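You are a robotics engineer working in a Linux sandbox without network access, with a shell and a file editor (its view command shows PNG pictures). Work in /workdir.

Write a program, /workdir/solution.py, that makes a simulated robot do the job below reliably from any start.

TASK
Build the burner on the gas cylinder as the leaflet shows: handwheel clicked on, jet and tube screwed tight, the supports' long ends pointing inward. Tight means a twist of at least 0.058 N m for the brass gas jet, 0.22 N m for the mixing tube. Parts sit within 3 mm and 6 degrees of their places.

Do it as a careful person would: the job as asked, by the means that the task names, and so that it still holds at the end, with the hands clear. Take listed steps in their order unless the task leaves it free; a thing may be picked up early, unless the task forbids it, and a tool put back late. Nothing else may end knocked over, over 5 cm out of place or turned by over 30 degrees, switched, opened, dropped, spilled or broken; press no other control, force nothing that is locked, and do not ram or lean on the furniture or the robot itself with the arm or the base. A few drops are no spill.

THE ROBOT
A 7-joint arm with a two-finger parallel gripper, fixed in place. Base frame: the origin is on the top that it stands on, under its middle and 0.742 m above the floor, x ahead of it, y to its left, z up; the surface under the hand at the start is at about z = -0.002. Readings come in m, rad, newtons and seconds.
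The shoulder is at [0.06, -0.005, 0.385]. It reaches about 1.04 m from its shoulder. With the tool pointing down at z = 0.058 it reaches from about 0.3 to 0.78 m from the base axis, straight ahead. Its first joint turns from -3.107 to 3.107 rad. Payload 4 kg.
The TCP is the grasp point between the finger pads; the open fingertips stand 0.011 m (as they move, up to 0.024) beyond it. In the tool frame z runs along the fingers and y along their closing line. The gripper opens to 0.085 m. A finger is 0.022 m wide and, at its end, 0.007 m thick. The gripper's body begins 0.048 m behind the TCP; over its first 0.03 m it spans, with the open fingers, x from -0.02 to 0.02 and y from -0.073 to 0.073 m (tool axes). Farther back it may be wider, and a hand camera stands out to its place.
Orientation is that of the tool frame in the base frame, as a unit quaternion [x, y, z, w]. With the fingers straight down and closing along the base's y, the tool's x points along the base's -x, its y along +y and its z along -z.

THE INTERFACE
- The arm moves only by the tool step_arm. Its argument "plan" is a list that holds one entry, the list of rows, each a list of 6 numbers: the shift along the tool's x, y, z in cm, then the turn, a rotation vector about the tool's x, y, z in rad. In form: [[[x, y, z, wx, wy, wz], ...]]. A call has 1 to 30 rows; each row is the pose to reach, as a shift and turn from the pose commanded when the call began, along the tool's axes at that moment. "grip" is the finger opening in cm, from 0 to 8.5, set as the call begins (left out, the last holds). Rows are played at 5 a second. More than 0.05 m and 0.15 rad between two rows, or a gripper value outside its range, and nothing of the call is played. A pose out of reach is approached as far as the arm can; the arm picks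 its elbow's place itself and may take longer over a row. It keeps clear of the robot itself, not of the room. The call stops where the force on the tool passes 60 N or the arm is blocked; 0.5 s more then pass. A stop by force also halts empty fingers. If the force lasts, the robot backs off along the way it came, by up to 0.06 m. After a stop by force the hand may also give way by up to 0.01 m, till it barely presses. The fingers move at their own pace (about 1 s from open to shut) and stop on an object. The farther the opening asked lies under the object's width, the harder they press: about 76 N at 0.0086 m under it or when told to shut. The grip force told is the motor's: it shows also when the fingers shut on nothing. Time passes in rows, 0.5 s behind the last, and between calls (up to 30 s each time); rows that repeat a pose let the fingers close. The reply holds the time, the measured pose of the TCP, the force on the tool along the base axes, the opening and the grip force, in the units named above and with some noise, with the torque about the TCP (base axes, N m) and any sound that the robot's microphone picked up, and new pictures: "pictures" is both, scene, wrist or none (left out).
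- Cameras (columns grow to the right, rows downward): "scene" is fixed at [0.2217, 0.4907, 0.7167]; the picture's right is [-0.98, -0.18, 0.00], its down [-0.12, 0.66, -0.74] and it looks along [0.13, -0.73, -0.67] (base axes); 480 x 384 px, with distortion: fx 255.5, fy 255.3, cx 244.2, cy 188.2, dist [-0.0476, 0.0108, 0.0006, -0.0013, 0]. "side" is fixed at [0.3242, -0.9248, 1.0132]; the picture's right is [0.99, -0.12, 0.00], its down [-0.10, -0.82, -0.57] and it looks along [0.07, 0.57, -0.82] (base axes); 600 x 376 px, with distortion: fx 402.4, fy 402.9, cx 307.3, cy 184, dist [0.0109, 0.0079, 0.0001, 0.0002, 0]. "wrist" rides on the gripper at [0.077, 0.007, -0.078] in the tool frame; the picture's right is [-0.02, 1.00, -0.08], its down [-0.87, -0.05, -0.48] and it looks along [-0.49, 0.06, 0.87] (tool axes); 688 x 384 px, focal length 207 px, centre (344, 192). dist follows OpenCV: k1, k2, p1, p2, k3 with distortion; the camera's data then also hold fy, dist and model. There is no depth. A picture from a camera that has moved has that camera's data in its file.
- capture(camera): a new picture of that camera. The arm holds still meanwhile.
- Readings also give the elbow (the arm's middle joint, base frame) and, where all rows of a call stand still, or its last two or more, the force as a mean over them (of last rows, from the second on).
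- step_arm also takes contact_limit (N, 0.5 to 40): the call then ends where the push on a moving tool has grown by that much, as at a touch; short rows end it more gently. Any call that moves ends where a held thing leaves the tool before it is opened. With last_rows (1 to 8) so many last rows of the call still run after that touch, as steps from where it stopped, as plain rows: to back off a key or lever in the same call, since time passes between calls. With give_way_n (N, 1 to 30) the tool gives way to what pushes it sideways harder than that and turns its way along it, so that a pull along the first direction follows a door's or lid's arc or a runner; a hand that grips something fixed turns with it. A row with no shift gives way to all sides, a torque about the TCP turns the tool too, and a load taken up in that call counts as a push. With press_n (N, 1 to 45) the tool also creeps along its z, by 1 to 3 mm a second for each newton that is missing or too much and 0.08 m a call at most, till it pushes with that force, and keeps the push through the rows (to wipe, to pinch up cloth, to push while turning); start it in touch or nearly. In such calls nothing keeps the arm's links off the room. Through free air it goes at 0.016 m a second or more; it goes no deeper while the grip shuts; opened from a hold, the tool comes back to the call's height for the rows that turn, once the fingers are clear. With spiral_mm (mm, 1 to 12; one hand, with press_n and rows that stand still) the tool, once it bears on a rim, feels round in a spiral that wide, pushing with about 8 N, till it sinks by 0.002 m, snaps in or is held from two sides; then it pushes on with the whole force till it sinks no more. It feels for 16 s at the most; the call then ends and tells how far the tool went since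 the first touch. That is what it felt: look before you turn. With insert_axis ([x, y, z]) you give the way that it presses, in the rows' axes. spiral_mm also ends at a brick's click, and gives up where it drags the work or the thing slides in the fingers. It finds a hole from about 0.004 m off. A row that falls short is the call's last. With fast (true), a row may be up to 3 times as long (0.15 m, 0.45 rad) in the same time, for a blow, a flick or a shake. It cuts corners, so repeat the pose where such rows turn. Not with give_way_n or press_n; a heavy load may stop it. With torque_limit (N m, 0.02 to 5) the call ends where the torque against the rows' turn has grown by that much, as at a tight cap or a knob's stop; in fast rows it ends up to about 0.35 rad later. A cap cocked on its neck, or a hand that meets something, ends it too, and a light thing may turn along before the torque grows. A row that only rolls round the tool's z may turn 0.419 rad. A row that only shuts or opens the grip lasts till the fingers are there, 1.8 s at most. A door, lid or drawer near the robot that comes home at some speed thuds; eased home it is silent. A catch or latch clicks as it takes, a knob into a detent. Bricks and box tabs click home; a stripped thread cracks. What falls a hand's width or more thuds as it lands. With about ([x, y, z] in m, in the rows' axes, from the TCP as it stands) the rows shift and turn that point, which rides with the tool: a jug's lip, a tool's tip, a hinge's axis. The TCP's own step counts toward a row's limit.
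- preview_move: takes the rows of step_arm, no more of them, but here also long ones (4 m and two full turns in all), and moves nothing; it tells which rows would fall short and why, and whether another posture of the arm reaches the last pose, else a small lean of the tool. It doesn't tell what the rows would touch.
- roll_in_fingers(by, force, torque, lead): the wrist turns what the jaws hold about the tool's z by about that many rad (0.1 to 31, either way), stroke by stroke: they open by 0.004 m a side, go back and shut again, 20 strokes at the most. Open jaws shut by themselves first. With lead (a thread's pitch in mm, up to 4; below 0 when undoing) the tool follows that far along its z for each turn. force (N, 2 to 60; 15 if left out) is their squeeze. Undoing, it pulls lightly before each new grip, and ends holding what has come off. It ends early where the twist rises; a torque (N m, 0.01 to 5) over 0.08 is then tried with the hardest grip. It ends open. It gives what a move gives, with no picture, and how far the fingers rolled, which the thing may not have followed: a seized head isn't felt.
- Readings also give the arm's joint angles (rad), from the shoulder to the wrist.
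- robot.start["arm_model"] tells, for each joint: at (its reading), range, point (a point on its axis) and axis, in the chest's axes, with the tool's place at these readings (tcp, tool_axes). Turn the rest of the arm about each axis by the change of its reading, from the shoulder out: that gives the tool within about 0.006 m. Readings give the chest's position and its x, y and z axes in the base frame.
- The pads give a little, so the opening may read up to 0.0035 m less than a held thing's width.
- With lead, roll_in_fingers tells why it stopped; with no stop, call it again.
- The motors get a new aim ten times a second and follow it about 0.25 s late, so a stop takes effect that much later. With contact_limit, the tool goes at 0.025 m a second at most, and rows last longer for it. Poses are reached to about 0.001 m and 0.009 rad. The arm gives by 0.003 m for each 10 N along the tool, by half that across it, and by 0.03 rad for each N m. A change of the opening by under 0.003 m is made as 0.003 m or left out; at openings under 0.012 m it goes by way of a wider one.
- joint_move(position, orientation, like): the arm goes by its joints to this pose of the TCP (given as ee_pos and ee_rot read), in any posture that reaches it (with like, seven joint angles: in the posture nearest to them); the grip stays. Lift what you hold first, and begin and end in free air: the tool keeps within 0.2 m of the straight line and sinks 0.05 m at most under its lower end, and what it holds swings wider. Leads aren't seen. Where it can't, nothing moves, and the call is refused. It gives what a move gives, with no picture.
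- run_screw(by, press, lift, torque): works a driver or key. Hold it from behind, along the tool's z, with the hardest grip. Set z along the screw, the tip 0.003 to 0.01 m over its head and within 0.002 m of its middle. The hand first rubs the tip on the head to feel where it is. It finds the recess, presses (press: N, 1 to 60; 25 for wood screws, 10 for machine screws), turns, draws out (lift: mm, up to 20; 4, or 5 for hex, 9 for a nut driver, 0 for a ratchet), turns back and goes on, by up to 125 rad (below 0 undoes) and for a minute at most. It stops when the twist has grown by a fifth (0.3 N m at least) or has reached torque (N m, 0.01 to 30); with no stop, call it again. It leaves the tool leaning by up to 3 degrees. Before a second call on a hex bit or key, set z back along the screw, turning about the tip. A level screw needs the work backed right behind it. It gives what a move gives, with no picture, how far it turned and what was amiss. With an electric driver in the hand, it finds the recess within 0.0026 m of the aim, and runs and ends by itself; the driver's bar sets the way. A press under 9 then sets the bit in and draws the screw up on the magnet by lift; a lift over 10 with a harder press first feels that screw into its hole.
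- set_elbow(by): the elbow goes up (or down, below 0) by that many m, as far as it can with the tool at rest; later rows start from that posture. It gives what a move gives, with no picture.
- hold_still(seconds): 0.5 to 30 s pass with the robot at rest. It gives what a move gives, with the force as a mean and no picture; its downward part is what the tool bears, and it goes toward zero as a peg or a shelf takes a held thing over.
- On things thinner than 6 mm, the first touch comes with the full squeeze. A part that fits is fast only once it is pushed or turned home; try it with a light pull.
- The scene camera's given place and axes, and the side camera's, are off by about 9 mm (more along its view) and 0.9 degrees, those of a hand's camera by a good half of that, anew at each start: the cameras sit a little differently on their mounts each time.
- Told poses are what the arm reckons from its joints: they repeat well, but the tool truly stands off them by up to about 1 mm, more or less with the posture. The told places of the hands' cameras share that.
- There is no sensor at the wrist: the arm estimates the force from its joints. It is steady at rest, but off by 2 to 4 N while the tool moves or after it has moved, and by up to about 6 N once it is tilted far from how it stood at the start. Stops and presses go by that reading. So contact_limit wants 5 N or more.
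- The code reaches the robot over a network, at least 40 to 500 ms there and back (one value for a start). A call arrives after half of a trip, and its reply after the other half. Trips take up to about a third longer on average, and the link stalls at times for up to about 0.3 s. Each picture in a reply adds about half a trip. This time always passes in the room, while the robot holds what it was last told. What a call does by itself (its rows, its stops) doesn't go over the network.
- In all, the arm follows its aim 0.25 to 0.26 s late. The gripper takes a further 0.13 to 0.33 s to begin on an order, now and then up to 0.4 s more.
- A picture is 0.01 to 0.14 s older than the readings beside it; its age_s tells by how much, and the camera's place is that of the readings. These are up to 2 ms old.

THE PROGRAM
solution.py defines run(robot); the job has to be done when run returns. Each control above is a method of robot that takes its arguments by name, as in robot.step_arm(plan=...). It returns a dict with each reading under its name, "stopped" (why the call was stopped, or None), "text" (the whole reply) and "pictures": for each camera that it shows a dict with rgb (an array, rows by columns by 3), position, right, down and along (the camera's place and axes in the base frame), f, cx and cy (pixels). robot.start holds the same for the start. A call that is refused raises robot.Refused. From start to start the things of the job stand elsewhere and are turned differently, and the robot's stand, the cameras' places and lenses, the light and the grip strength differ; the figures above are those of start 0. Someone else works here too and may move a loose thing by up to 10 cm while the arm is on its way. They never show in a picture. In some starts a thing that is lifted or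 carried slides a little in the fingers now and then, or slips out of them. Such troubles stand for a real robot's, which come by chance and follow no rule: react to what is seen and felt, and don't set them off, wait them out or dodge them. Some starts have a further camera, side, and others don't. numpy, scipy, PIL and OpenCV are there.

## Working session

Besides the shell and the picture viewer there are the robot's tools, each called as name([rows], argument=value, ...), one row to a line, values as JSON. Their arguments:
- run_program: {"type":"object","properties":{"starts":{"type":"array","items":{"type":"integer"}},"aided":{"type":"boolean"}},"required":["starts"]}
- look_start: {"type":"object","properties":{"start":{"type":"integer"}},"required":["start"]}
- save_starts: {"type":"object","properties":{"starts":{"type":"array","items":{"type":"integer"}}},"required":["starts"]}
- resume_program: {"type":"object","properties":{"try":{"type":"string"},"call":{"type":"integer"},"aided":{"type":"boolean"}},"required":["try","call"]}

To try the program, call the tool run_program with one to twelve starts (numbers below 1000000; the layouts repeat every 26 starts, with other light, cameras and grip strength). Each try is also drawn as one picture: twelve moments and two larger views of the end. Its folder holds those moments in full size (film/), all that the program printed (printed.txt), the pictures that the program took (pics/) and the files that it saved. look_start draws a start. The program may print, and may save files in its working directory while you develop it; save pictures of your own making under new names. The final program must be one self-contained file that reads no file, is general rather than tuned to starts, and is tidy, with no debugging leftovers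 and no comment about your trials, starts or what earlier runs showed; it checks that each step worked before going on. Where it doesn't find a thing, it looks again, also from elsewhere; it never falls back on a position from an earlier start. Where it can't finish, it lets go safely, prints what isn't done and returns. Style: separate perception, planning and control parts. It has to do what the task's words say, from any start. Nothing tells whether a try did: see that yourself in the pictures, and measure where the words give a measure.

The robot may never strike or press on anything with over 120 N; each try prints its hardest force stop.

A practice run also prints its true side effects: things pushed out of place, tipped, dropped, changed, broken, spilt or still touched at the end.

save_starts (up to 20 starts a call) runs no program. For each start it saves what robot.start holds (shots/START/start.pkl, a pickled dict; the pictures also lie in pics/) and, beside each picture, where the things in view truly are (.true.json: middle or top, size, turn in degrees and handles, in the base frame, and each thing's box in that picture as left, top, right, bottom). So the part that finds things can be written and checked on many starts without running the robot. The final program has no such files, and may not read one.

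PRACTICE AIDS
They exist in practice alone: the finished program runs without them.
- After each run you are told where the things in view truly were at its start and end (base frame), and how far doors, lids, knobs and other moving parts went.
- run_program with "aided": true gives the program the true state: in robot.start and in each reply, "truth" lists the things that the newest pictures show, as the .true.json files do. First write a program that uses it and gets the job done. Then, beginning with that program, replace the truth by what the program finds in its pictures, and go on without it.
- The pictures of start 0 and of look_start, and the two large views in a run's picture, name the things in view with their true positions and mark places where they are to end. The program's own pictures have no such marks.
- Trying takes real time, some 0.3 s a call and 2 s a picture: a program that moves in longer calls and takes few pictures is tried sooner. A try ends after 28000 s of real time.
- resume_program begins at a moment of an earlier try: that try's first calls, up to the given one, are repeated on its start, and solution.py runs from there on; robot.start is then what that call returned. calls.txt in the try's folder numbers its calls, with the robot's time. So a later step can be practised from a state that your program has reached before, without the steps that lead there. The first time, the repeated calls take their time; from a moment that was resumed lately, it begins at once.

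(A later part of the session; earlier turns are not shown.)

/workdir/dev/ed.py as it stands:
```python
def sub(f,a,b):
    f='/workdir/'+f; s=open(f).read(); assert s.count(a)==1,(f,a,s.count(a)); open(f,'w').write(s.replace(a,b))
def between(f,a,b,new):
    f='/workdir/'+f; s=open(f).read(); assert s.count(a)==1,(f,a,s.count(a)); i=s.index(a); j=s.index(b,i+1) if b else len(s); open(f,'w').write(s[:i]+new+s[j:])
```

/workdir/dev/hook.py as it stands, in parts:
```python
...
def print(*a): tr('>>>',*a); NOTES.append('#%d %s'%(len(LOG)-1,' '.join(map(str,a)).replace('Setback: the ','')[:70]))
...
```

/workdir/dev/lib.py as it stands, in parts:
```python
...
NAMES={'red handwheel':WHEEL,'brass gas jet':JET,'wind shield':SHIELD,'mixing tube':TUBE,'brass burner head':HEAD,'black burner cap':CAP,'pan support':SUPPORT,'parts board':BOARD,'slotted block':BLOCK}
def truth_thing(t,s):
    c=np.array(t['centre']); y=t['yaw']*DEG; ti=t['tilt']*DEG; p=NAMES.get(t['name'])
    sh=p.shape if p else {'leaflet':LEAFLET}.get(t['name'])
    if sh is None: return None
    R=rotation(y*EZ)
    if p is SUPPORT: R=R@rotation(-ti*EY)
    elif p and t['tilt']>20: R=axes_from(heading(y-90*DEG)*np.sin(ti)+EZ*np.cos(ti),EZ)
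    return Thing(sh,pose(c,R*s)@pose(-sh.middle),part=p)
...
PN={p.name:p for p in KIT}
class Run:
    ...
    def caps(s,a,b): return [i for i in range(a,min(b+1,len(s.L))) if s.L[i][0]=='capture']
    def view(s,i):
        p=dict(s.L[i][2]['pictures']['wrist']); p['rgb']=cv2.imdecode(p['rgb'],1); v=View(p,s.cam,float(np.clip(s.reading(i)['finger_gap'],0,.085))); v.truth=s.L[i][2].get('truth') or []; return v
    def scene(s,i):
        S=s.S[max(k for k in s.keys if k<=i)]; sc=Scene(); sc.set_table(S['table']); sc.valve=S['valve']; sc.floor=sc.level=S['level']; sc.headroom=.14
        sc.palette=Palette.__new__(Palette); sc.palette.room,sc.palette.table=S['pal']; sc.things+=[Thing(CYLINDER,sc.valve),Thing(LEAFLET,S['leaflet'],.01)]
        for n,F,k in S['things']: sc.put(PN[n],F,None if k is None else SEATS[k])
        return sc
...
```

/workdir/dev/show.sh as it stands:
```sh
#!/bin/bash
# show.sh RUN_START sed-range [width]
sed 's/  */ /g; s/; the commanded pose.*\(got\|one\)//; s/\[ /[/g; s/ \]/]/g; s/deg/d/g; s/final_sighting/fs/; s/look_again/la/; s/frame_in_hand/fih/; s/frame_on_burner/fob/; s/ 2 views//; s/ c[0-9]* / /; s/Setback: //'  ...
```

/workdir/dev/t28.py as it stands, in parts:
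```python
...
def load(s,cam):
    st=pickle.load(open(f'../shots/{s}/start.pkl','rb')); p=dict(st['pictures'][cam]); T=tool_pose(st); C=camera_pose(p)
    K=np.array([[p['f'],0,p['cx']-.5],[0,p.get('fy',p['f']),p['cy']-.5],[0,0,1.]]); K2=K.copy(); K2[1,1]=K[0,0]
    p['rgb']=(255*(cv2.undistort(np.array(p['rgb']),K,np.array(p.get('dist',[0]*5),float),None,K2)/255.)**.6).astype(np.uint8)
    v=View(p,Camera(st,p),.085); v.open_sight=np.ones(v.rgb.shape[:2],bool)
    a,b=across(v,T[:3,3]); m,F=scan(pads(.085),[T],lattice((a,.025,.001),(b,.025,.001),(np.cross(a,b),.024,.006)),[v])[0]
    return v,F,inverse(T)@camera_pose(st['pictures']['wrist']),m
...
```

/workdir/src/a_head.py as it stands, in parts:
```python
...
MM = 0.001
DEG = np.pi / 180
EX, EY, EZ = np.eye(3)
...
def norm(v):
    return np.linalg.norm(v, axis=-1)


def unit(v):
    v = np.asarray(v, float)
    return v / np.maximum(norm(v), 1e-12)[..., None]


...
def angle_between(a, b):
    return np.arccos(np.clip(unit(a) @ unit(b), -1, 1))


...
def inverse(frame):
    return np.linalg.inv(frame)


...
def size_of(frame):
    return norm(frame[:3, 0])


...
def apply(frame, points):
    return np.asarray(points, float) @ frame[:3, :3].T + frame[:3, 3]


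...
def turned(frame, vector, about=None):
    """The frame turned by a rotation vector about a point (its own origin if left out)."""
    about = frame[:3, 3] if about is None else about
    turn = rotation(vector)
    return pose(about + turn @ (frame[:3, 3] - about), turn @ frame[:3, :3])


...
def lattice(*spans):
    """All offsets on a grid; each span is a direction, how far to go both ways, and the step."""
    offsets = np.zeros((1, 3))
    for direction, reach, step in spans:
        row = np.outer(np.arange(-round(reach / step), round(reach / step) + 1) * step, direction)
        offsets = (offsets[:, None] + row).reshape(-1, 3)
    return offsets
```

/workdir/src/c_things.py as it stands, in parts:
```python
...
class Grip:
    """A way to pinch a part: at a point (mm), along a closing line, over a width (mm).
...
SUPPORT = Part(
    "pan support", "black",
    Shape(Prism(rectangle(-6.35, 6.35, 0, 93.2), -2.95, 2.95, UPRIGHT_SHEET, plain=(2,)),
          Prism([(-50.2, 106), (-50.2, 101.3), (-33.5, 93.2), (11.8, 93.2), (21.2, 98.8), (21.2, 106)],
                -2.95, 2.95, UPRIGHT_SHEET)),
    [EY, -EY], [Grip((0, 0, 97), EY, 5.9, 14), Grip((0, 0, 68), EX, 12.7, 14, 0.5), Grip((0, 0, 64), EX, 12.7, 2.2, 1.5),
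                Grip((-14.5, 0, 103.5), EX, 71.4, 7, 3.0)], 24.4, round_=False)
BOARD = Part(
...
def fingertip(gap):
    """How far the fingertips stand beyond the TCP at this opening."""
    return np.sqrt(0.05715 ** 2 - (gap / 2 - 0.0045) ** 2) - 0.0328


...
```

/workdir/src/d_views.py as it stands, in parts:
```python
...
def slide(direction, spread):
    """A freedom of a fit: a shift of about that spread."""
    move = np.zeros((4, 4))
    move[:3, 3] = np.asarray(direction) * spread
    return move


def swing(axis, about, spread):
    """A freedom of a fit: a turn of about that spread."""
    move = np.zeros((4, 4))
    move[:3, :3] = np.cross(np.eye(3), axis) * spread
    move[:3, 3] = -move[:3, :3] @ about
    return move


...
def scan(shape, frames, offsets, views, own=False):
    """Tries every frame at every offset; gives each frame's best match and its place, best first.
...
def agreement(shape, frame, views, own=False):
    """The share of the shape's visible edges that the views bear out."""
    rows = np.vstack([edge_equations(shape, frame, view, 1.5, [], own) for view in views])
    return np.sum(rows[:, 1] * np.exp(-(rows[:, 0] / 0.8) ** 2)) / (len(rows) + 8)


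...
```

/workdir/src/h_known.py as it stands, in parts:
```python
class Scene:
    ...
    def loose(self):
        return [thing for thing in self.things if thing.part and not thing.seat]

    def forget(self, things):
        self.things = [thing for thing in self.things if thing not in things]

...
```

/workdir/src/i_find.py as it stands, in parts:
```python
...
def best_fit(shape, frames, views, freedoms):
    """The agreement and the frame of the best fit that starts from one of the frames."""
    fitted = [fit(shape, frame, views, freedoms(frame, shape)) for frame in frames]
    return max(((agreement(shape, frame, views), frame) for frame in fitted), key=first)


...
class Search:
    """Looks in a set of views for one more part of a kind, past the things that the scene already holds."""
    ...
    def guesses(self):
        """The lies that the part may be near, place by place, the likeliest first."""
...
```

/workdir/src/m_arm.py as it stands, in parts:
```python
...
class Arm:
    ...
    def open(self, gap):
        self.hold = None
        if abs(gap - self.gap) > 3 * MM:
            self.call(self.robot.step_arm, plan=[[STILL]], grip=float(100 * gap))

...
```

```bash
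cd /workdir && cat dev/lib.py dev/t30.py dev/t31.py dev/t27.py dev/slides.py; grep -n "def frame_in_hand" -A32 solution.py
```

```text
import glob,pickle,sys,time,os
for _f in sorted(glob.glob('/workdir/src/*.py')): exec(compile(open(_f).read(),_f,'exec'))
np.set_printoptions(precision=3,suppress=True,linewidth=200)
def loadrun(d,pat='*',cam=None):
    ws=[pickle.load(open(f,'rb')) for f in sorted(glob.glob(f'{d}/{pat}.pkl'))]
    if cam is None: T=ws[0]['T']; cam=Camera({'ee_pos':T[:3,3],'ee_rot':Rotation.from_matrix(T[:3,:3]).as_quat()},ws[0])
    tr={}
    for w in ws:
        for t in w.get('truth') or []: tr[(t['name'],round(t['centre'][0],2) if 'support' in t['name'] else 0,round(t['centre'][1],2) if 'support' in t['name'] else 0)]=t
    return cam,[View(w,cam,w['gap'] or .085) for w in ws],list(tr.values())
def tile(ims,cols,out='/workdir/dev/v.png'):
    ims=list(ims)
    while len(ims)%cols: ims.append(ims[0]*0)
    cv2.imwrite(out,np.vstack([np.hstack(ims[i:i+cols]) for i in range(0,len(ims),cols)]))
def overlay(v,items,size=(480,400),pad=8,label='',mask=False,whole=False):
    P=[v.outline(s,f,2.0)[1] for s,f in items]; A=np.clip(np.vstack(P),0,v.size)
    lo,hi=(np.zeros(2),v.size) if whole else (A.min(0)-pad,A.max(0)+pad); z=min(size/(hi-lo)); c=(lo+hi)/2
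    M=np.array([[z,0,size[0]/2-z*c[0]],[0,z,size[1]/2-z*c[1]]])
    src=v.rgb[:,:,::-1].copy()
    if mask: src[~v.open_sight,0]=120
    im=cv2.warpAffine(src,M,size,flags=cv2.INTER_CUBIC); im=(255*(im/255.)**0.8).astype(np.uint8)
    for pts,col in zip(P,[(255,0,255),(0,255,0),(255,255,0),(0,0,255)]*5):
        for p in np.clip(pts@M[:,:2].T+M[:,2],-9,9999): cv2.circle(im,tuple(np.round(p).astype(int)),1 if z>1.5 else 0,col,-1)
    cv2.putText(im,label,(3,14),0,0.5,(0,255,255),1); return im
NAMES={'red handwheel':WHEEL,'brass gas jet':JET,'wind shield':SHIELD,'mixing tube':TUBE,'brass burner head':HEAD,'black burner cap':CAP,'pan support':SUPPORT,'parts board':BOARD,'slotted block':BLOCK}
def truth_thing(t,s):
    c=np.array(t['centre']); y=t['yaw']*DEG; ti=t['tilt']*DEG; p=NAMES.get(t['name'])
    sh=p.shape if p else {'leaflet':LEAFLET}.get(t['name'])
    if sh is None: return None
    R=rotation(y*EZ)
    if p is SUPPORT: R=R@rotation(-ti*EY)
    elif p and t['tilt']>20: R=axes_from(heading(y-90*DEG)*np.sin(ti)+EZ*np.cos(ti),EZ)
    return Thing(sh,pose(c,R*s)@pose(-sh.middle),part=p)
def loadlog(d):
    L=pickle.load(open(f'/workdir/runs/{d}/log.pkl','rb'))
    for n,k,o in L:
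        if isinstance(o,dict):
            for p in o['pictures'].values(): p['rgb']=cv2.imdecode(p['rgb'],1)
    return L
def logviews(d):
    "camera, {call number: view}, truth by name"
    L=loadlog(d); cam=Camera(L[0][2],L[1][2]['pictures']['wrist']); gap=L[0][2]['finger_gap']; V={}; T={}
    for i,(n,k,o) in enumerate(L):
        if not isinstance(o,dict): continue
        if n=='capture':
            V[i]=View(o['pictures']['wrist'],cam,min(gap,.085)); V[i].truth=o.get('truth') or []
            for nm in {t['name'] for t in V[i].truth}:
                ts=[t for t in V[i].truth if t['name']==nm]
                if len(ts)>=len(T.get(nm,[])): T[nm]=ts
        else: gap=o['finger_gap']
    return cam,V,T
class Replay:
    class Refused(Exception): pass
    def __init__(s,d,strict=True): s.L=loadlog(d); s.i=0; s.start=s.L[0][2]; s.t=0
    def __getattr__(s,n):
        def f(**k):
            s.i+=1; m,kk,o=s.L[s.i]
            assert m==n,('replay diverged',s.i,m,n)
            if isinstance(o,str): raise s.Refused(o)
            s.t=o.get('time') or s.t
            return o
        return f
def loadsurvey(d):
    "scene after survey, views by call, truth"
    cam,V,T=logviews(d); S=pickle.load(open(f'/tmp/sv_{d}.pk','rb')); cam.mount=S['mount']
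    sc=Scene(); sc.set_table(S['table']); sc.valve=S['valve']; sc.level=S['level']; ks=sorted(V)
    sc.palette=Palette([V[k] for k in ks[1:5]]); sc.things+=[Thing(CYLINDER,sc.valve),Thing(LEAFLET,S['leaflet'],.01)]
    return sc,V,T
PN={p.name:p for p in KIT}
class Run:
    def __init__(s,d):
        d=os.path.basename(glob.glob(f'/workdir/runs/{d.replace("_","_start") if "start" not in d else d}')[0])
        s.d=d; s.L=pickle.load(open(f'/workdir/runs/{d}/log.pkl','rb')); s.S=pickle.load(open(f'/workdir/runs/{d}/states.pkl','rb')); s.kin=Kinematics(s.L[0][2])
        s.keys=sorted(k for k in s.S if isinstance(k,int)); s.cam=Camera(s.L[0][2],s.L[1][2]['pictures']['wrist'])
        if s.keys: s.cam.mount=s.S[s.keys[0]]['mount']
    def reading(s,i):
        while not (isinstance(s.L[i][2],dict) and 'joint angles' in s.L[i][2]): i-=1
        return s.L[i][2]
    def q(s,i): return np.array(s.reading(i)['joint angles'])
    def caps(s,a,b): return [i for i in range(a,min(b+1,len(s.L))) if s.L[i][0]=='capture']
    def view(s,i):
        p=dict(s.L[i][2]['pictures']['wrist']); p['rgb']=cv2.imdecode(p['rgb'],1); v=View(p,s.cam,float(np.clip(s.reading(i)['finger_gap'],0,.085))); v.truth=s.L[i][2].get('truth') or []; return v
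    def scene(s,i):
        S=s.S[max(k for k in s.keys if k<=i)]; sc=Scene(); sc.set_table(S['table']); sc.valve=S['valve']; sc.floor=sc.level=S['level']; sc.headroom=.14
        sc.palette=Palette.__new__(Palette); sc.palette.room,sc.palette.table=S['pal']; sc.things+=[Thing(CYLINDER,sc.valve),Thing(LEAFLET,S['leaflet'],.01)]
        for n,F,k in S['things']: sc.put(PN[n],F,None if k is None else SEATS[k])
        return sc
def why(pl,q,gap,hold=None,ignored=None):
    "which thing is nearest to which body point"
    sc=pl.scene; keep=sc.things; r=pl.room(q,gap,hold,ignored); k=r.argmin(); n=len(hand_points(round(gap/MM))[0]); who='floor/wall'
    for t in keep:
        sc.things=[x for x in keep if x is not t]
        if pl.room(q,gap,hold,ignored)[k]>r[k]+1e-6: who=t.part.name if t.part else {id(CYLINDER):'cyl',id(LEAFLET):'leaflet',id(ROBOT_STAND):'stand'}[id(t.shape)]
    sc.things=keep
    return '%.1f %s %s'%(r[k]/MM,'hand%s'%np.round(hand_points(round(gap/MM))[0][k]/MM) if k<n else 'arm%d'%(k-n) if k<n+12 else 'load',who)
from lib import *
import collections
st=collections.defaultdict(list)
for d in sorted(sum([glob.glob(f'../runs/{a}_*/states.pkl') for a in sys.argv[1:]],[])):
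    R=Run(d.split('/')[2])
    for k in sorted(k[1] for k in R.S if not isinstance(k,int) and k[0]=='hand'):
        n,f,r0=R.S[('hand',k)]; v=R.view(k); p=PN[n]
        ts=[truth_thing(dict(t,tilt=t['tilt']*sg),size_of(f)) for t in v.truth if NAMES.get(t['name']) is p for sg in ((1,-1) if p is SUPPORT else (1,))]
        if not ts or R.d=='022_start76': continue
        r=v.tool@frame_in_hand(p,f,v); ts=[t for t in ts if norm(t.middle-v.tool[:3,3])<.09]
        if not ts: continue
        t=min(ts,key=lambda t:norm(t.frame[:3,3]-r[:3,3]))
        def e(F):
            pt=np.zeros(3) if p is SUPPORT else p.shape.middle; dd=(apply(F,pt)-apply(t.frame,pt))/MM; ax=unit(t.frame[:3,2]); a=dd@ax
            return np.array([norm(dd-a*ax),a,angle_between(F[:3,2],ax)/DEG])
        E=e(r); st[n].append(np.r_[E,e(v.tool@r0)])
        if E[0]>2.2 or abs(E[1])>2 or E[2]>3 or norm(e(v.tool@f))>4: print(R.d.replace('start',''),k,n[-7:],'new',E.round(1),'old',e(v.tool@r0).round(1),'nominal',e(v.tool@f).round(1))
for n,E in st.items(): print(n,len(E),np.sqrt(np.mean(np.square(E),0)).round(1))
from lib import *
ims=[]
for a in sys.argv[1:]:
    d,k=a.split(':'); k=int(k); R=Run(d); n,f,r=R.S[('hand',k)]; v=R.view(k); p=PN[n]; r=frame_in_hand(p,f,v)
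    t=min([t for t in v.truth if NAMES.get(t['name']) is p],key=lambda t:norm(t['centre']-v.tool[:3,3]))
    print(a,n,'true tilt',t['tilt'],'est %.1f'%(angle_between((v.tool@r)[:3,2],EZ)/DEG),'ag %.2f %.2f'%(agreement(p.shape,v.tool@f,[v]),agreement(p.shape,v.tool@r,[v])),'gap',v.gap)
    ims.append(overlay(v,[(p.shape,v.tool@r),(p.shape,v.tool@f)],(300,380),pad=14,label=a,mask=True))
tile(ims,5)
from lib import *
def say(r): return 'None' if r is None else 'g%d cost %.1f %.1f tilts %s'%(r.hold.part.grips.index(r.hold.grip),r.pick.cost,r.place.cost,[round(angle_between((b.frame@inverse(r.hold.frame))[:3,2],-EZ)/DEG) for b in (r.pick,r.place)])
for a in sys.argv[1:]:
    d,i,k=a.split(':'); R=Run(d); sc=R.scene(int(i)); pl=Planner(R.kin,sc); seat=SEATS[int(k)]
    for th in [t for t in sc.loose() if t.part is seat.part]:
        t=time.time(); tf=pl.fitting(th,seat); t1=time.time(); df=tf or pl.detour(th,seat); t2=time.time(); n=None
        if df:
            sc.forget([th])
            try: n=len(pl.route(df.pick.loaded,df.place.loaded,width_of(df.hold),df.hold))
            except Setback: n='NOROUTE'
            sc.things.append(th)
        print(a,th.middle,say(tf),'|',tf is None and say(df),'t %.1f %.1f %.1f'%(t1-t,t2-t1,time.time()-t2),n,df and why(pl,R.kin.follow(df.pick.frame@inverse(df.hold.frame),df.pick.free),opening_for(df.hold),None,th))
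import glob,re,sys,numpy as np
n=0
for f in sorted(sum([glob.glob(f'/workdir/runs/{a}*/trace.txt') for a in sys.argv[1:]],[])):
    for l in open(f):
        if ' pick ' in l: pk=l.split('pick')[1].split(); pk=pk[pk.index('grip')-1]+' g'+pk[pk.index('grip')+1]+' '+''.join(pk[-2:])
        if 'frame_in_hand' in l and 'was' in l:
            n+=1; g=re.findall(r'\[([^\]]*)\] ([\d.]+)deg',l); v=[(np.linalg.norm(np.array(a.split(),float)),float(b)) for a,b in g]
            if max(v[1][0],v[2][0])>2.7 or max(v[1][1],v[2][1])>2.7: print(f.split('/')[3].replace('start',''),l.split()[0],pk,re.sub(r'\s+',' ',l.split('frame_in_hand')[1]).replace('[ ','[').replace('deg','d'))
        if "isn't in the fingers" in l: print(f.split('/')[3].replace('start',''),l.split()[0],pk,'LOST')
print(n)
1140:def frame_in_hand(part, frame, view):
1141-    """Where a held part is in the tool frame, given where it should be: it may have slid or swung between the pads."""
1142-    x, y, z = view.tool[:3, :3].T
1143-    pinch, expected = apply(view.tool, (fingertip(view.gap) - 6 * MM) * EZ), view.tool @ frame
1144-
1145-    def freedoms(slip):
1146-        return lambda *_: [slide(x, 0.7 * MM), slide(y, 0.3 * MM), slide(z, 0.7 * MM), slide(EZ - y * y[2], slip),
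1147-                           swing(x, pinch, 0.5 * DEG), swing(y, pinch, slip / 0.05), swing(z, pinch, 0.5 * DEG)]
1148-
1149-    stayed = best_fit(part.shape, [expected], [view], freedoms(1 * MM))
1150-    swung = [turned(expected, angle * DEG * y, pinch) for angle in range(-30, 31, 5)]
1151-    scanned = scan(part.shape, swung, lattice((x, 2 * MM, MM), (unit(EZ - y * y[2]), 12 * MM, MM)), [view])
1152-    slipped = best_fit(part.shape, [frame for _, frame in scanned[:3]], [view], freedoms(4 * MM))
1153-    return inverse(view.tool) @ (slipped if slipped[0] > stayed[0] + 0.08 else stayed)[1]
1154-
1155-
1156-def frame_on_burner(part, home, views):
1157-    """The frame of a part that sits on its place or askew over it, or None."""
1158-    x, y, z = rigid(home)[:3, :3].T
1159-    match, frame = best_fit(part.shape, [shifted(home, rise * MM * z) for rise in (0, 3, 6)], views, free_moves)
1160-    if match < 0.45:
1161-        leans = [np.zeros(3)] + [tilt * DEG * (x * np.cos(angle) + y * np.sin(angle))
1162-                                 for tilt in (10, 20) for angle in around(8)]
1163-        scanned = scan(part.shape, [shifted(turned(home, lean), part.stroke / 2 * z) for lean in leans],
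1164-                       lattice((x, 6 * MM, 2 * MM), (y, 6 * MM, 2 * MM), (z, part.stroke / 2 + 4 * MM, 2 * MM)), views)
1165-        askew = best_fit(part.shape, [frame for _, frame in scanned[:4]], views, free_moves)
1166-        if askew[0] > match + 0.1:
1167-            match, frame = askew
1168-    return frame if match > 0.3 else None
1169-
1170-
1171-# ======================================================================================
1172-# Planning
```

```bash
cd /workdir/dev && ls ../runs | sed 's/_.*//' | sort | uniq -c | tail -8; cat > t32.py <<'EOF'
from lib import *
import collections
def cands(part, frame, view):
    x, y, z = view.tool[:3, :3].T
    pinch, expected = apply(view.tool, (fingertip(view.gap) - 6 * MM) * EZ), view.tool @ frame
    def freedoms(slip):
        return lambda *_: [slide(x, 0.7 * MM), slide(y, 0.3 * MM), slide(z, 0.7 * MM), slide(EZ - y * y[2], slip),
                           swing(x, pinch, 0.5 * DEG), swing(y, pinch, slip / 0.05), swing(z, pinch, 0.5 * DEG)]
    stayed = best_fit(part.shape, [expected], [view], freedoms(1 * MM))
    swung = [turned(expected, angle * DEG * y, pinch) for angle in range(-30, 31, 5)]
    scanned = scan(part.shape, swung, lattice((x, 2 * MM, MM), (unit(EZ - y * y[2]), 12 * MM, MM)), [view])
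    slipped = best_fit(part.shape, [frame for _, frame in scanned[:3]], [view], freedoms(4 * MM))
    return (agreement(part.shape,expected,[view]),expected),stayed,slipped
out=[]
for d in sorted(sum([glob.glob(f'../runs/{a}_*/states.pkl') for a in sys.argv[1:]],[])):
    R=Run(d.split('/')[2])
    for k in sorted(k[1] for k in R.S if not isinstance(k,int) and k[0]=='hand'):
        n,f,r0=R.S[('hand',k)]; v=R.view(k); p=PN[n]
        ts=[truth_thing(dict(t,tilt=t['tilt']*sg),size_of(f)) for t in v.truth if NAMES.get(t['name']) is p for sg in ((1,-1) if p is SUPPORT else (1,))]
        ts=[t for t in ts if norm(t.middle-v.tool[:3,3])<.09]
        if not ts or R.d=='022_start76': continue
        C=cands(p,f,v)
        t=min(ts,key=lambda t:norm(t.frame[:3,3]-C[0][1][:3,3]))
        def e(F):
            pt=np.zeros(3) if p is SUPPORT else p.shape.middle; dd=(apply(F,pt)-apply(t.frame,pt))/MM; ax=unit(t.frame[:3,2]); a=dd@ax
            return np.array([norm(dd-a*ax),a,angle_between(F[:3,2],ax)/DEG])
        out.append((R.d.replace('start',''),k,n.split()[-1],abs(f[1,1])>.5 and p is SUPPORT,[c[0] for c in C],[e(c[1]) for c in C],inverse(v.tool)@t.frame,f,v.tool))
pickle.dump(out,open('/tmp/t32.pk','wb'))
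EOF
time python t32.py 020 021 022; cat > t33.py <<'EOF'
from lib import *
out=pickle.load(open('/tmp/t32.pk','rb'))
for key in sorted({(o[2],o[3]) for o in out}):
    oo=[o for o in out if (o[2],o[3])==key]
    calm=[o for o in oo if o[5][0][0]<3 and abs(o[5][0][1])<3]
    print(key,len(oo),len(calm),'rms nominal',np.sqrt(np.mean([o[5][0]**2 for o in calm],0)).round(1),'stayed',np.sqrt(np.mean([o[5][1]**2 for o in calm],0)).round(1),'ag stayed min',np.sort([o[4][1] for o in calm])[:3].round(2),'gain max',np.sort([o[4][2]-o[4][1] for o in calm])[-3:].round(2))
    for o in oo:
        if not any(o is c for c in calm): print('   ',o[0],o[1],np.round(o[4],2),*[x.round(1) for x in o[5]], 'shift',(apply(o[6],apply(inverse(o[7]),[0,0,.015]))-[0,0,.015])*1000,'down',-o[8][2,:3])
EOF
python t33.py
```

```text
      1 015
      1 016
      4 017
     12 018
      1 019
      1 020
      4 021
      8 022
('cap', False) 8 8 rms nominal [1.2 0.6 0.3] stayed [0.8 0.7 1.1] ag stayed min [0.62 0.64 0.65] gain max [0. 0. 0.]
('handwheel', False) 12 11 rms nominal [1.  0.7 0.9] stayed [0.8 0.8 1. ] ag stayed min [0.49 0.51 0.53] gain max [0.04 0.04 0.07]
    022_64 53 [0.11 0.18 0.64] [ 7.4  3.  18.5] [ 7.   2.5 18.6] [2.1 0.7 5.8] shift [-0.938 -0.821 -7.975] down [0.017 0.008 1.   ]
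('head', False) 8 8 rms nominal [0.7 0.7 0.4] stayed [0.6 0.5 0.6] ag stayed min [0.48 0.63 0.66] gain max [0.01 0.02 0.03]
('jet', False) 9 9 rms nominal [1.2 0.7 0.2] stayed [1.2 0.7 0.3] ag stayed min [0.43 0.53 0.56] gain max [0.06 0.06 0.08]
('shield', np.False_) 8 7 rms nominal [1.1 1.  0.4] stayed [0.7 0.4 0.5] ag stayed min [0.62 0.75 0.76] gain max [0.   0.   0.12]
    022_57 162 [0.14 0.24 0.72] [3.5 3.4 0.3] [1.7 2.5 0.3] [ 0.6 -0.5  4.4] shift [-53.761 -26.907 -14.067] down [-0.31   0.003  0.951]
('support', np.False_) 2 2 rms nominal [0.9 0.6 0.8] stayed [0.6 0.5 0.8] ag stayed min [0.62 0.68] gain max [0.01 0.06]
('support', True) 23 19 rms nominal [1.3 0.7 1.3] stayed [1.3 0.7 1.4] ag stayed min [0.55 0.57 0.62] gain max [0.08 0.12 0.13]
    022_57 344 [0.52 0.58 0.72] [1.  4.4 0.6] [0.8 4.6 0.9] [34.   0.4 23.1] shift [0.512 0.994 4.457] down [ 0.306 -0.001  0.952]
    022_65 304 [0.62 0.72 0.78] [3.2 0.8 6.4] [4.4 0.8 7.2] [19.  -8.  17.3] shift [-6.963 -0.163  3.482] down [0.313 0.018 0.949]
    022_67 328 [0.34 0.56 0.54] [7.8 5.3 0.3] [8.  5.2 0.3] [21.2  4.5 10.5] shift [7.464 0.23  5.292] down [-0.002  0.002  1.   ]
    022_67 337 [0.54 0.57 0.6 ] [7.7 4.9 1.2] [7.7 4.6 1.1] [40.2 20.5 21.7] shift [9.333 0.83  5.167] down [-0.01  0.    1.  ]
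('tube', False) 8 8 rms nominal [1.3 1.1 0.3] stayed [1.1 0.7 0.8] ag stayed min [0.52 0.59 0.6 ] gain max [0.06 0.06 0.12]
real	0m7.182s
user	0m13.596s
sys	0m0.346s
```

```bash
cd /workdir && for r in 021_52 021_59; do dev/show.sh $r '/pick\|TOUCH\|insert\|press/p' 130; done; dev/show.sh 022_65 '/^#30[0-9]/,$p' 170 | head -70
```

```text
#38 t84 pick handwheel grip 0 cost 0.3 0.1 tilts [0, 0]
#52 t123 step_arm stopped in row 9: TOUCH [-1.7, -1.3, 0.5]
#53 t126 press 20 N at [292.7 -279.6 173.7]
#54 t128 press 32 N at [293.3 -278.9 173.9]
#55 t129 insert True at [-0.6 0.6 -0.1] 0.7d F [-14.2, -9.0, -0.2]
#67 t149 pick gas jet grip 1 cost 0.6 0.5 tilts [15, 0]
#85 t199 pick gas jet grip 0 cost 1.2 2.2 tilts [36, 54]
#102 t229 insert True at [-0.1 -0.6 0.1] 0.2d F [1.7, -1.5, 2.3]
#121 t334 pick wind shield grip 0 cost 0.0 0.0 tilts [0, 0]
#137 t359 insert True at [-0.6 0. -0.1] 0.1d F [1.2, -0.7, -1.4]
#148 t378 pick mixing tube grip 0 cost 2.5 0.9 tilts [58, 36]
#166 t415 insert True at [0.3 0.4 0.5] 0.0d F [1.1, -4.1, 2.2]
#188 t592 pick burner head grip 0 cost 0.3 0.2 tilts [18, 18]
#204 t619 insert True at [-0. -0.2 0.7] 0.1d F [-0.1, -0.1, 2.0]
#215 t634 pick burner cap grip 0 cost 0.2 0.3 tilts [0, 0]
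#230 t656 insert True at [-0.5 0.3 0.] 0.1d F [0.9, 0.7, -1.1]
#242 t674 pick pan support grip 3 cost 1.1 0.3 tilts [18, 18]
#259 t713 insert True at [-0.1 0.2 1.1] 0.3d F [3.8, -0.7, 5.3]
#270 t729 pick pan support grip 0 cost 0.9 0.0 tilts [3, 0]
#286 t758 insert True at [-0.5 -0.6 1.1] 0.6d F [1.3, -0.9, 3.8]
#298 t777 pick pan support grip 0 cost 0.6 0.0 tilts [3, 0]
#313 t814 step_arm stopped in row 13: TOUCH [0.8, 2.3, 2.2]
#314 t815 insert True at [0.3 -0.1 1.5] 0.4d F [0.4, 1.5, 0.6]
#37 t86 pick handwheel grip 0 cost 0.4 0.0 tilts [0, 0]
#52 t118 step_arm stopped in row 8: TOUCH [0.3, 1.5, -0.8]
#53 t128 press 8 N at [441.3 -422.4 161.6]
#54 t130 press 20 N at [440.7 -421.8 162.2]
#55 t133 press 32 N at [439.7 -422. 162.3]
#56 t134 insert True at [0.3 0.1 -0.7] 1.9d F [20.6, -3.8, -4.8]
#68 t154 pick gas jet grip 0 cost 1.3 2.2 tilts [36, 54]
#84 t192 insert True at [0.4 0.5 0.1] 0.2d F [-0.4, 0.6, 0.8]
#107 t314 pick wind shield grip 0 cost 0.2 0.0 tilts [0, 0]
#124 t353 pick wind shield grip 0 cost 0.1 0.1 tilts [0, 0]
#140 t388 insert True at [-0.7 0.2 0.1] 0.3d F [0.5, -0.6, -1.7]
#152 t406 pick mixing tube grip 1 cost 0.5 0.3 tilts [16, 4]
#170 t452 pick mixing tube grip 0 cost 1.8 2.0 tilts [40, 54]
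#188 t490 step_arm stopped in row 13: TOUCH [3.6, 2.6, 1.8]
#189 t498 press 8 N at [350.9 -417.1 215.7]
#190 t499 insert True at [0.3 0.3 -1.] 0.5d F [0.9, 0.6, -2.1]
#216 t664 pick burner head grip 1 cost 0.4 0.2 tilts [18, 18]
#238 t710 insert True at [-0. 0.5 -0.] 0.3d F [1.8, 1.1, 5.1]
#251 t730 pick burner cap grip 0 cost 0.4 0.3 tilts [18, 18]
#267 t760 insert True at [-0.4 0. -0.5] 0.2d F [1.3, -0.5, -0.7]
#278 t776 pick pan support grip 0 cost 0.2 0.3 tilts [15, 18]
#294 t804 insert True at [0.2 -0.2 0.5] 0.4d F [0.3, -0.9, 3.7]
#306 t833 pick pan support grip 0 cost 0.9 1.0 tilts [33, 36]
#323 t875 insert True at [0. -0.7 0.6] 0.3d F [-0.3, -1.0, -0.7]
#335 t904 pick pan support grip 3 cost 1.0 1.0 tilts [36, 36]
#350 t937 insert True at [-0.3 0.2 0.9] 0.1d F [1.8, 1.5, 4.5]
#300 t852 step_arm stopped in row 4: TOUCH [-1.2, -2.1, 0.8]
#301 t869 step_arm the tool went since the first touch: [-0.0034, -0.0043, -0.0005] [0.8, 0.8, 6.1]
#301 t869 press 8 N at [195. 467.9 312.3]
#302 t870 insert False at [-2.8 -3.2 29.4] 0.9d F [0.5, 0.9, 4.9]
#304 t871 fih gap 6.0 ag 0.62>0.72 [-0.6 0.3 0.2] 0.9d err [-1.9 1.2 2.5] 7.2d was err [-2.6 1.4 2.5] 6.4d
#309 t877 step_arm stopped in row 4: TOUCH [-0.6, -0.1, 0.2]
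#310 t894 step_arm the tool went since the first touch: [-0.0004, -0.006, 0.0] [0.2, -1.3, 8.3]
#310 t894 press 8 N at [198. 466. 312.1]
#311 t895 insert False at [-0.2 -5.3 29.] 0.7d F [0.1, -1.7, 6.5]
#312 t897 >>> the pan support didn't go home.
#325 t931 fob pan support NONE err [-124.6 14.5 -0.7] 119.9d
#330 t940 la pan support ag 0.68 at [0.263 0.169 0.065] moved [-0.1 -0.1 0.1] 0.1d err [-0. -0.4 -0.4] 1.2d
#330 t940 pick pan support grip 0 cost 0.6 0.9 tilts [15, 18]
#333 t951 fs ag 0.65 [-0.8 -0.6 0.7] 0.0d err [-0.8 -1. 0.3] 1.2d
#340 t966 fih gap 6.0 ag 0.54>0.77 [0.4 -0.4 0.6] 0.3d err [1.5 -1. -1.1] 1.0d was err [1.8 -0.8 -0.4] 1.3d
#346 t975 insert True at [0.7 -0.2 0.5] 0.3d F [2.0, -1.9, 3.0]
#353 t989 fob pan support ag 0.63 [1.7 -1.4 0.7] 2.4d err [0.1 0.2 -0.] 0.4d
#353 t989 do_step ===== pan support
#358 t998 la pan support NONE
#370 t1022 take_stock blo[0.27 0.18] boa[0.49 0.45]
#386 t1060 take_stock blo[0.27 0.18] boa[0.49 0.45]
#397 t1096 take_stock blo[0.27 0.18] boa[0.49 0.45]
#397 t1096 >>> the pan support wasn't found.
#412 t1132 take_stock blo[0.27 0.18] boa[0.49 0.45]
#425 t1168 take_stock blo[0.27 0.18] boa[0.49 0.45]
#439 t1200 take_stock blo[0.27 0.18] boa[0.49 0.45]
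#452 t1234 take_stock blo[0.27 0.18] boa[0.49 0.45]
#452 t1234 >>> the pan support wasn't found.
#467 t1274 take_stock blo[0.27 0.18] boa[0.49 0.45]
#482 t1312 take_stock blo[0.27 0.18] boa[0.49 0.45]
#494 t1346 take_stock blo[0.27 0.18] boa[0.49 0.45]
#509 t1392 take_stock blo[0.27 0.18] boa[0.49 0.45]
#509 t1392 >>> the pan support wasn't found.
#523 t1430 take_stock blo[0.27 0.18] boa[0.49 0.45]
#536 t1464 take_stock blo[0.27 0.18] boa[0.49 0.45]
#551 t1500 take_stock blo[0.27 0.18] boa[0.49 0.45]
#565 t1536 take_stock blo[0.27 0.18] boa[0.49 0.45]
#565 t1536 >>> the pan support wasn't found.
#582 t1584 take_stock blo[0.27 0.18] boa[0.49 0.45]
#596 t1628 take_stock blo[0.27 0.18] boa[0.49 0.45]
#611 t1670 take_stock blo[0.27 0.18] boa[0.49 0.45]
#625 t1713 take_stock blo[0.27 0.18] boa[0.49 0.45]
#625 t1713 >>> the pan support wasn't found.
#641 t1764 take_stock blo[0.27 0.18] boa[0.49 0.45]
#653 t1796 take_stock blo[0.27 0.18] boa[0.49 0.45]
#664 t1838 take_stock blo[0.27 0.18] boa[0.49 0.45]
#679 t1881 take_stock blo[0.27 0.18] boa[0.49 0.45]
#679 t1881 >>> the pan support wasn't found.
#695 t1926 take_stock blo[0.27 0.18] boa[0.49 0.45]
#707 t1960 take_stock blo[0.27 0.18] boa[0.49 0.45]
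#722 t1999 take_stock blo[0.27 0.18] boa[0.49 0.45]
#735 t2040 take_stock blo[0.27 0.18] boa[0.49 0.45]
#735 t2040 >>> the pan support wasn't found.
#752 t2084 take_stock blo[0.27 0.18] boa[0.49 0.45]
#766 t2128 take_stock blo[0.27 0.18] boa[0.49 0.45]
#779 t2162 take_stock blo[0.27 0.18] boa[0.49 0.45]
#793 t2201 take_stock blo[0.27 0.18] boa[0.49 0.45]
#793 t2201 >>> the pan support wasn't found.
#794 t2215 >>> Stopped: the pan support couldn't be put on. Not done: pan support.
```

```bash
cd /workdir/dev && cat pv.py; python - <<'EOF'
from lib import *
for d,ks in (('022_65',(350,360)),('022_67',(385,392)),('022_67',(403,408))):
    R=Run(d)
    for k in R.caps(*ks):
        print(d,k,[(np.round(t['centre'],3).tolist(),t['yaw'],t['tilt']) for t in R.L[k][2].get('truth') or [] if 'support' in t['name']], R.scene(k).level)
EOF
python pv.py 022_65:356 022_65:358 022_67:405 022_67:407
```

```text
from lib import *
# pv.py RUN:call ... : plain pictures (nearest capture at or before)
ims=[]; Rs={}
for a in sys.argv[1:]:
    d,k=a.split(':'); R=Rs.setdefault(d,None) or Run(d); Rs[d]=R; k=R.caps(0,int(k))[-1]; v=R.view(k); im=(255*(v.rgb[:300,130:560,::-1]/255.)**.75).astype(np.uint8).copy(); cv2.putText(im,f'{d}:{k}',(3,14),0,.5,(0,255,255)); ims.append(im)
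tile(ims,3)
022_65 351 [([0.338, 0.446, 0.227], 24.0, 2), ([0.215, 0.459, 0.227], 144.0, 2), ([0.081, 0.648, 0.011], -79.0, 66)] -0.0033109333109041517
022_65 353 [([0.338, 0.446, 0.227], 24.0, 2), ([0.215, 0.459, 0.227], 144.0, 2), ([0.081, 0.648, 0.011], -79.0, 66)] -0.0033109333109041517
022_65 356 [([0.338, 0.446, 0.227], 24.0, 2), ([0.215, 0.459, 0.227], 144.0, 2), ([0.081, 0.648, 0.011], -79.0, 66)] -0.0033109333109041517
022_65 358 [([0.338, 0.446, 0.227], 24.0, 2), ([0.215, 0.459, 0.227], 144.0, 2), ([0.081, 0.648, 0.011], -79.0, 66)] -0.0033109333109041517
022_65 360 [([0.338, 0.446, 0.227], 24.0, 2), ([0.215, 0.459, 0.227], 144.0, 2), ([0.081, 0.648, 0.011], -79.0, 66)] -0.0033109333109041517
022_67 385 [([0.56, -0.28, 0.211], -77.0, 2), ([0.3, -0.342, 0.005], 112.0, 66), ([0.548, 0.027, -0.005], -39.0, 90)] -0.007920570823070433
022_67 387 [([0.56, -0.28, 0.211], -77.0, 2), ([0.3, -0.342, 0.005], 112.0, 66), ([0.548, 0.027, -0.005], -39.0, 90)] -0.007920570823070433
022_67 389 [([0.56, -0.28, 0.211], -77.0, 2), ([0.3, -0.342, 0.005], 112.0, 66), ([0.548, 0.027, -0.005], -39.0, 90)] -0.007920570823070433
022_67 392 [([0.56, -0.28, 0.211], -77.0, 2), ([0.3, -0.342, 0.005], 112.0, 66), ([0.548, 0.027, -0.005], -39.0, 90)] -0.007920570823070433
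022_67 405 [([0.56, -0.28, 0.211], -77.0, 2), ([0.3, -0.342, 0.005], 112.0, 66), ([0.548, 0.027, -0.005], -39.0, 90)] -0.007920570823070433
022_67 407 [([0.56, -0.28, 0.211], -77.0, 2), ([0.3, -0.342, 0.005], 112.0, 66), ([0.548, 0.027, -0.005], -39.0, 90)] -0.007920570823070433
```

View /workdir/dev/v.png

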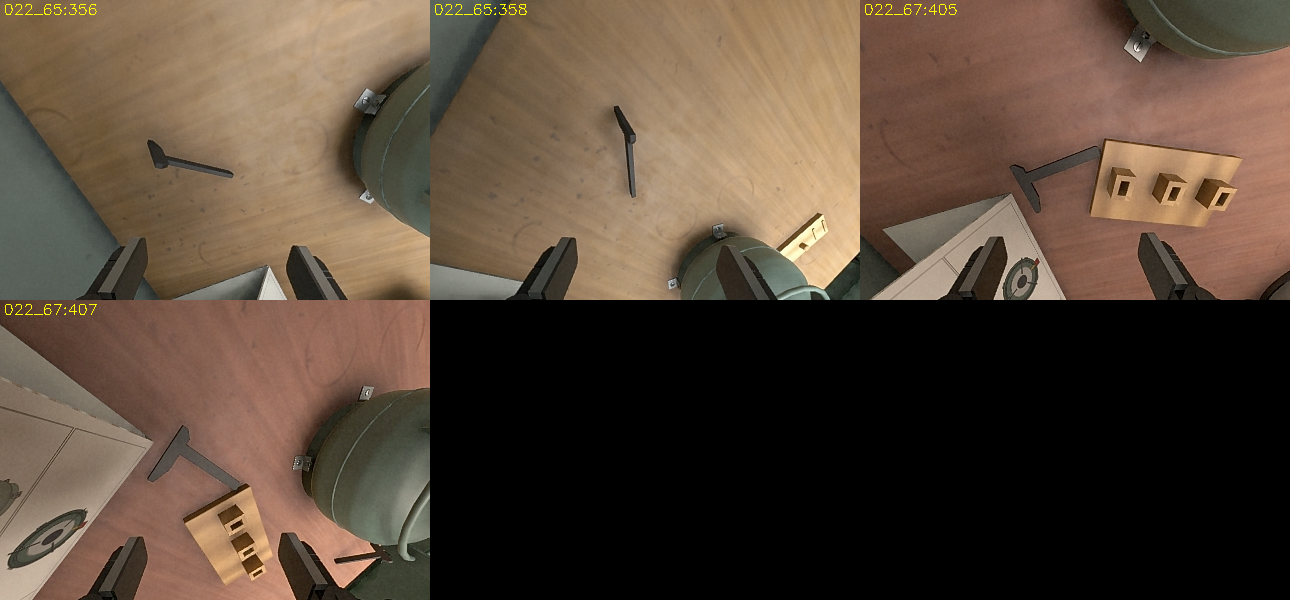

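```bash
cd /workdir/dev && python - <<'EOF'
from ed import *
sub('src/c_things.py','''    [EY, -EY], [Grip((0, 0, 97), EY, 5.9, 14), Grip((0, 0, 68), EX, 12.7, 14, 0.5), Grip((0, 0, 64), EX, 12.7, 2.2, 1.5),
                Grip((-14.5, 0, 103.5), EX, 71.4, 7, 3.0)], 24.4, round_=False)''','''    [EY, -EY, unit((101.3, 0, 43.85)), unit((-98.8, 0, 14.85))],
    [Grip((0, 0, 97), EY, 5.9, 14), Grip((0, 0, 68), EX, 12.7, 14, 0.5), Grip((0, 0, 64), EX, 12.7, 2.2, 1.5),
     Grip((-14.5, 0, 103.5), EX, 71.4, 7, 3.0)], 24.4, round_=False)''')
EOF
cat > t34.py <<'EOF'
from lib import *
for a in sys.argv[1:]:
    d,k0,k1=a.split(':'); R=Run(d); sc=R.scene(int(k0)); V=[R.view(k) for k in R.caps(int(k0),int(k1))]
    sc.forget([t for t in sc.loose() if t.part is SUPPORT]); T=[t['centre'] for t in V[-1].truth if 'support' in t['name'] and t['centre'][2]<.04]
    print(a,len(V),np.round(T,3).tolist()); t0=time.time()
    s=Search(sc,V,SUPPORT)
    for lies in s.guesses():
        ms=list(map(s.match,lies)); m=max(ms,key=first)
        print('  ',apply(lies[0][0],SUPPORT.shape.middle),np.round([x[0] for x in ms],2),m[1] and m[1].middle,'%.1f'%(time.time()-t0))
EOF
python t34.py 022_67:405:407 022_65:356:358 022_65:359:370 022_67:387:389
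```

```text
022_67:405:407 2 [[0.3, -0.342, 0.005], [0.548, 0.027, -0.005]]
   [ 0.431 -0.012  0.057] [0.17 0.15 0.17] [ 0.434 -0.002  0.057] 0.4
   [ 0.497  0.002 -0.005] [0.   0.23 0.   0.25 0.21 0.18 0.25 0.25] [0.511 0.003 0.02 ] 10.1
   [ 0.607 -0.133 -0.005] [0.09 0.   0.   0.09] [ 0.587 -0.149 -0.005] 11.1
022_65:356:358 2 [[0.081, 0.648, 0.011]]
   [0.263 0.168 0.064] [0. 0. 0.] None 0.0
   [ 0.067  0.628 -0.   ] [0.21 0.2  0.68 0.33] [0.081 0.648 0.011] 3.7
   [ 0.44   0.478 -0.   ] [0.   0.   0.29 0.4 ] [0.441 0.47  0.026] 4.3
   [ 0.057  0.21  -0.   ] [0.13 0.13 0.09 0.13] [ 0.041  0.212 -0.   ] 4.9
   [ 0.182  0.243 -0.   ] [0. 0. 0. 0.] None 5.2
   [ 0.192  0.478 -0.   ] [0.09 0.   0.   0.  ] [ 0.189  0.498 -0.   ] 5.4
   [-0.06   0.733 -0.   ] [0.   0.   0.1  0.11] [-0.064  0.746  0.026] 8.4
022_65:359:370 6 [[0.081, 0.648, 0.011]]
   [0.263 0.168 0.064] [0.26 0.25 0.26] [0.239 0.231 0.064] 0.4
   [ 0.49   0.478 -0.   ] [0.   0.31 0.   0.27 0.31 0.28 0.34 0.3 ] [0.466 0.476 0.026] 5.1
   [ 0.937  0.703 -0.   ] [0.   0.15 0.11 0.13] [ 0.958  0.721 -0.   ] 6.6
   [ 0.317  0.14  -0.   ] [0.   0.25 0.   0.3  0.23 0.23 0.   0.22] [0.299 0.151 0.014] 10.4
   [ 0.222  0.218 -0.   ] [0.   0.31 0.   0.   0.28 0.25 0.28 0.27] [0.216 0.213 0.014] 14.5
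   [ 0.132  0.13  -0.   ] [0.11 0.11 0.11 0.1 ] [0.116 0.118 0.011] 16.4
   [ 0.067  0.198 -0.   ] [0.08 0.1  0.19 0.16] [0.089 0.215 0.011] 17.8
022_67:387:389 2 [[0.3, -0.342, 0.005], [0.548, 0.027, -0.005]]
   [ 0.431 -0.012  0.057] [0. 0. 0.] None 0.0
   [ 0.382 -0.04  -0.005] [0.   0.25 0.   0.28 0.21 0.24 0.26 0.27] [ 0.384 -0.06   0.008] 3.7
   [ 0.482 -0.443 -0.005] [0.   0.23 0.   0.25 0.41 0.41 0.4  0.39] [ 0.478 -0.464  0.006] 5.6
   [ 0.282 -0.345 -0.005] [0.3  0.29 0.72 0.39] [ 0.3   -0.343  0.005] 8.9
   [ 0.014 -0.195 -0.005] [0.21 0.21 0.18 0.16] [-0.002 -0.178 -0.005] 10.5
   [ 0.334 -0.528 -0.005] [0.15 0.14 0.2  0.09] [ 0.322 -0.549  0.005] 11.6
   [ 0.099 -0.333 -0.005] [0.19 0.19 0.13 0.14] [ 0.089 -0.342 -0.005] 14.0
```

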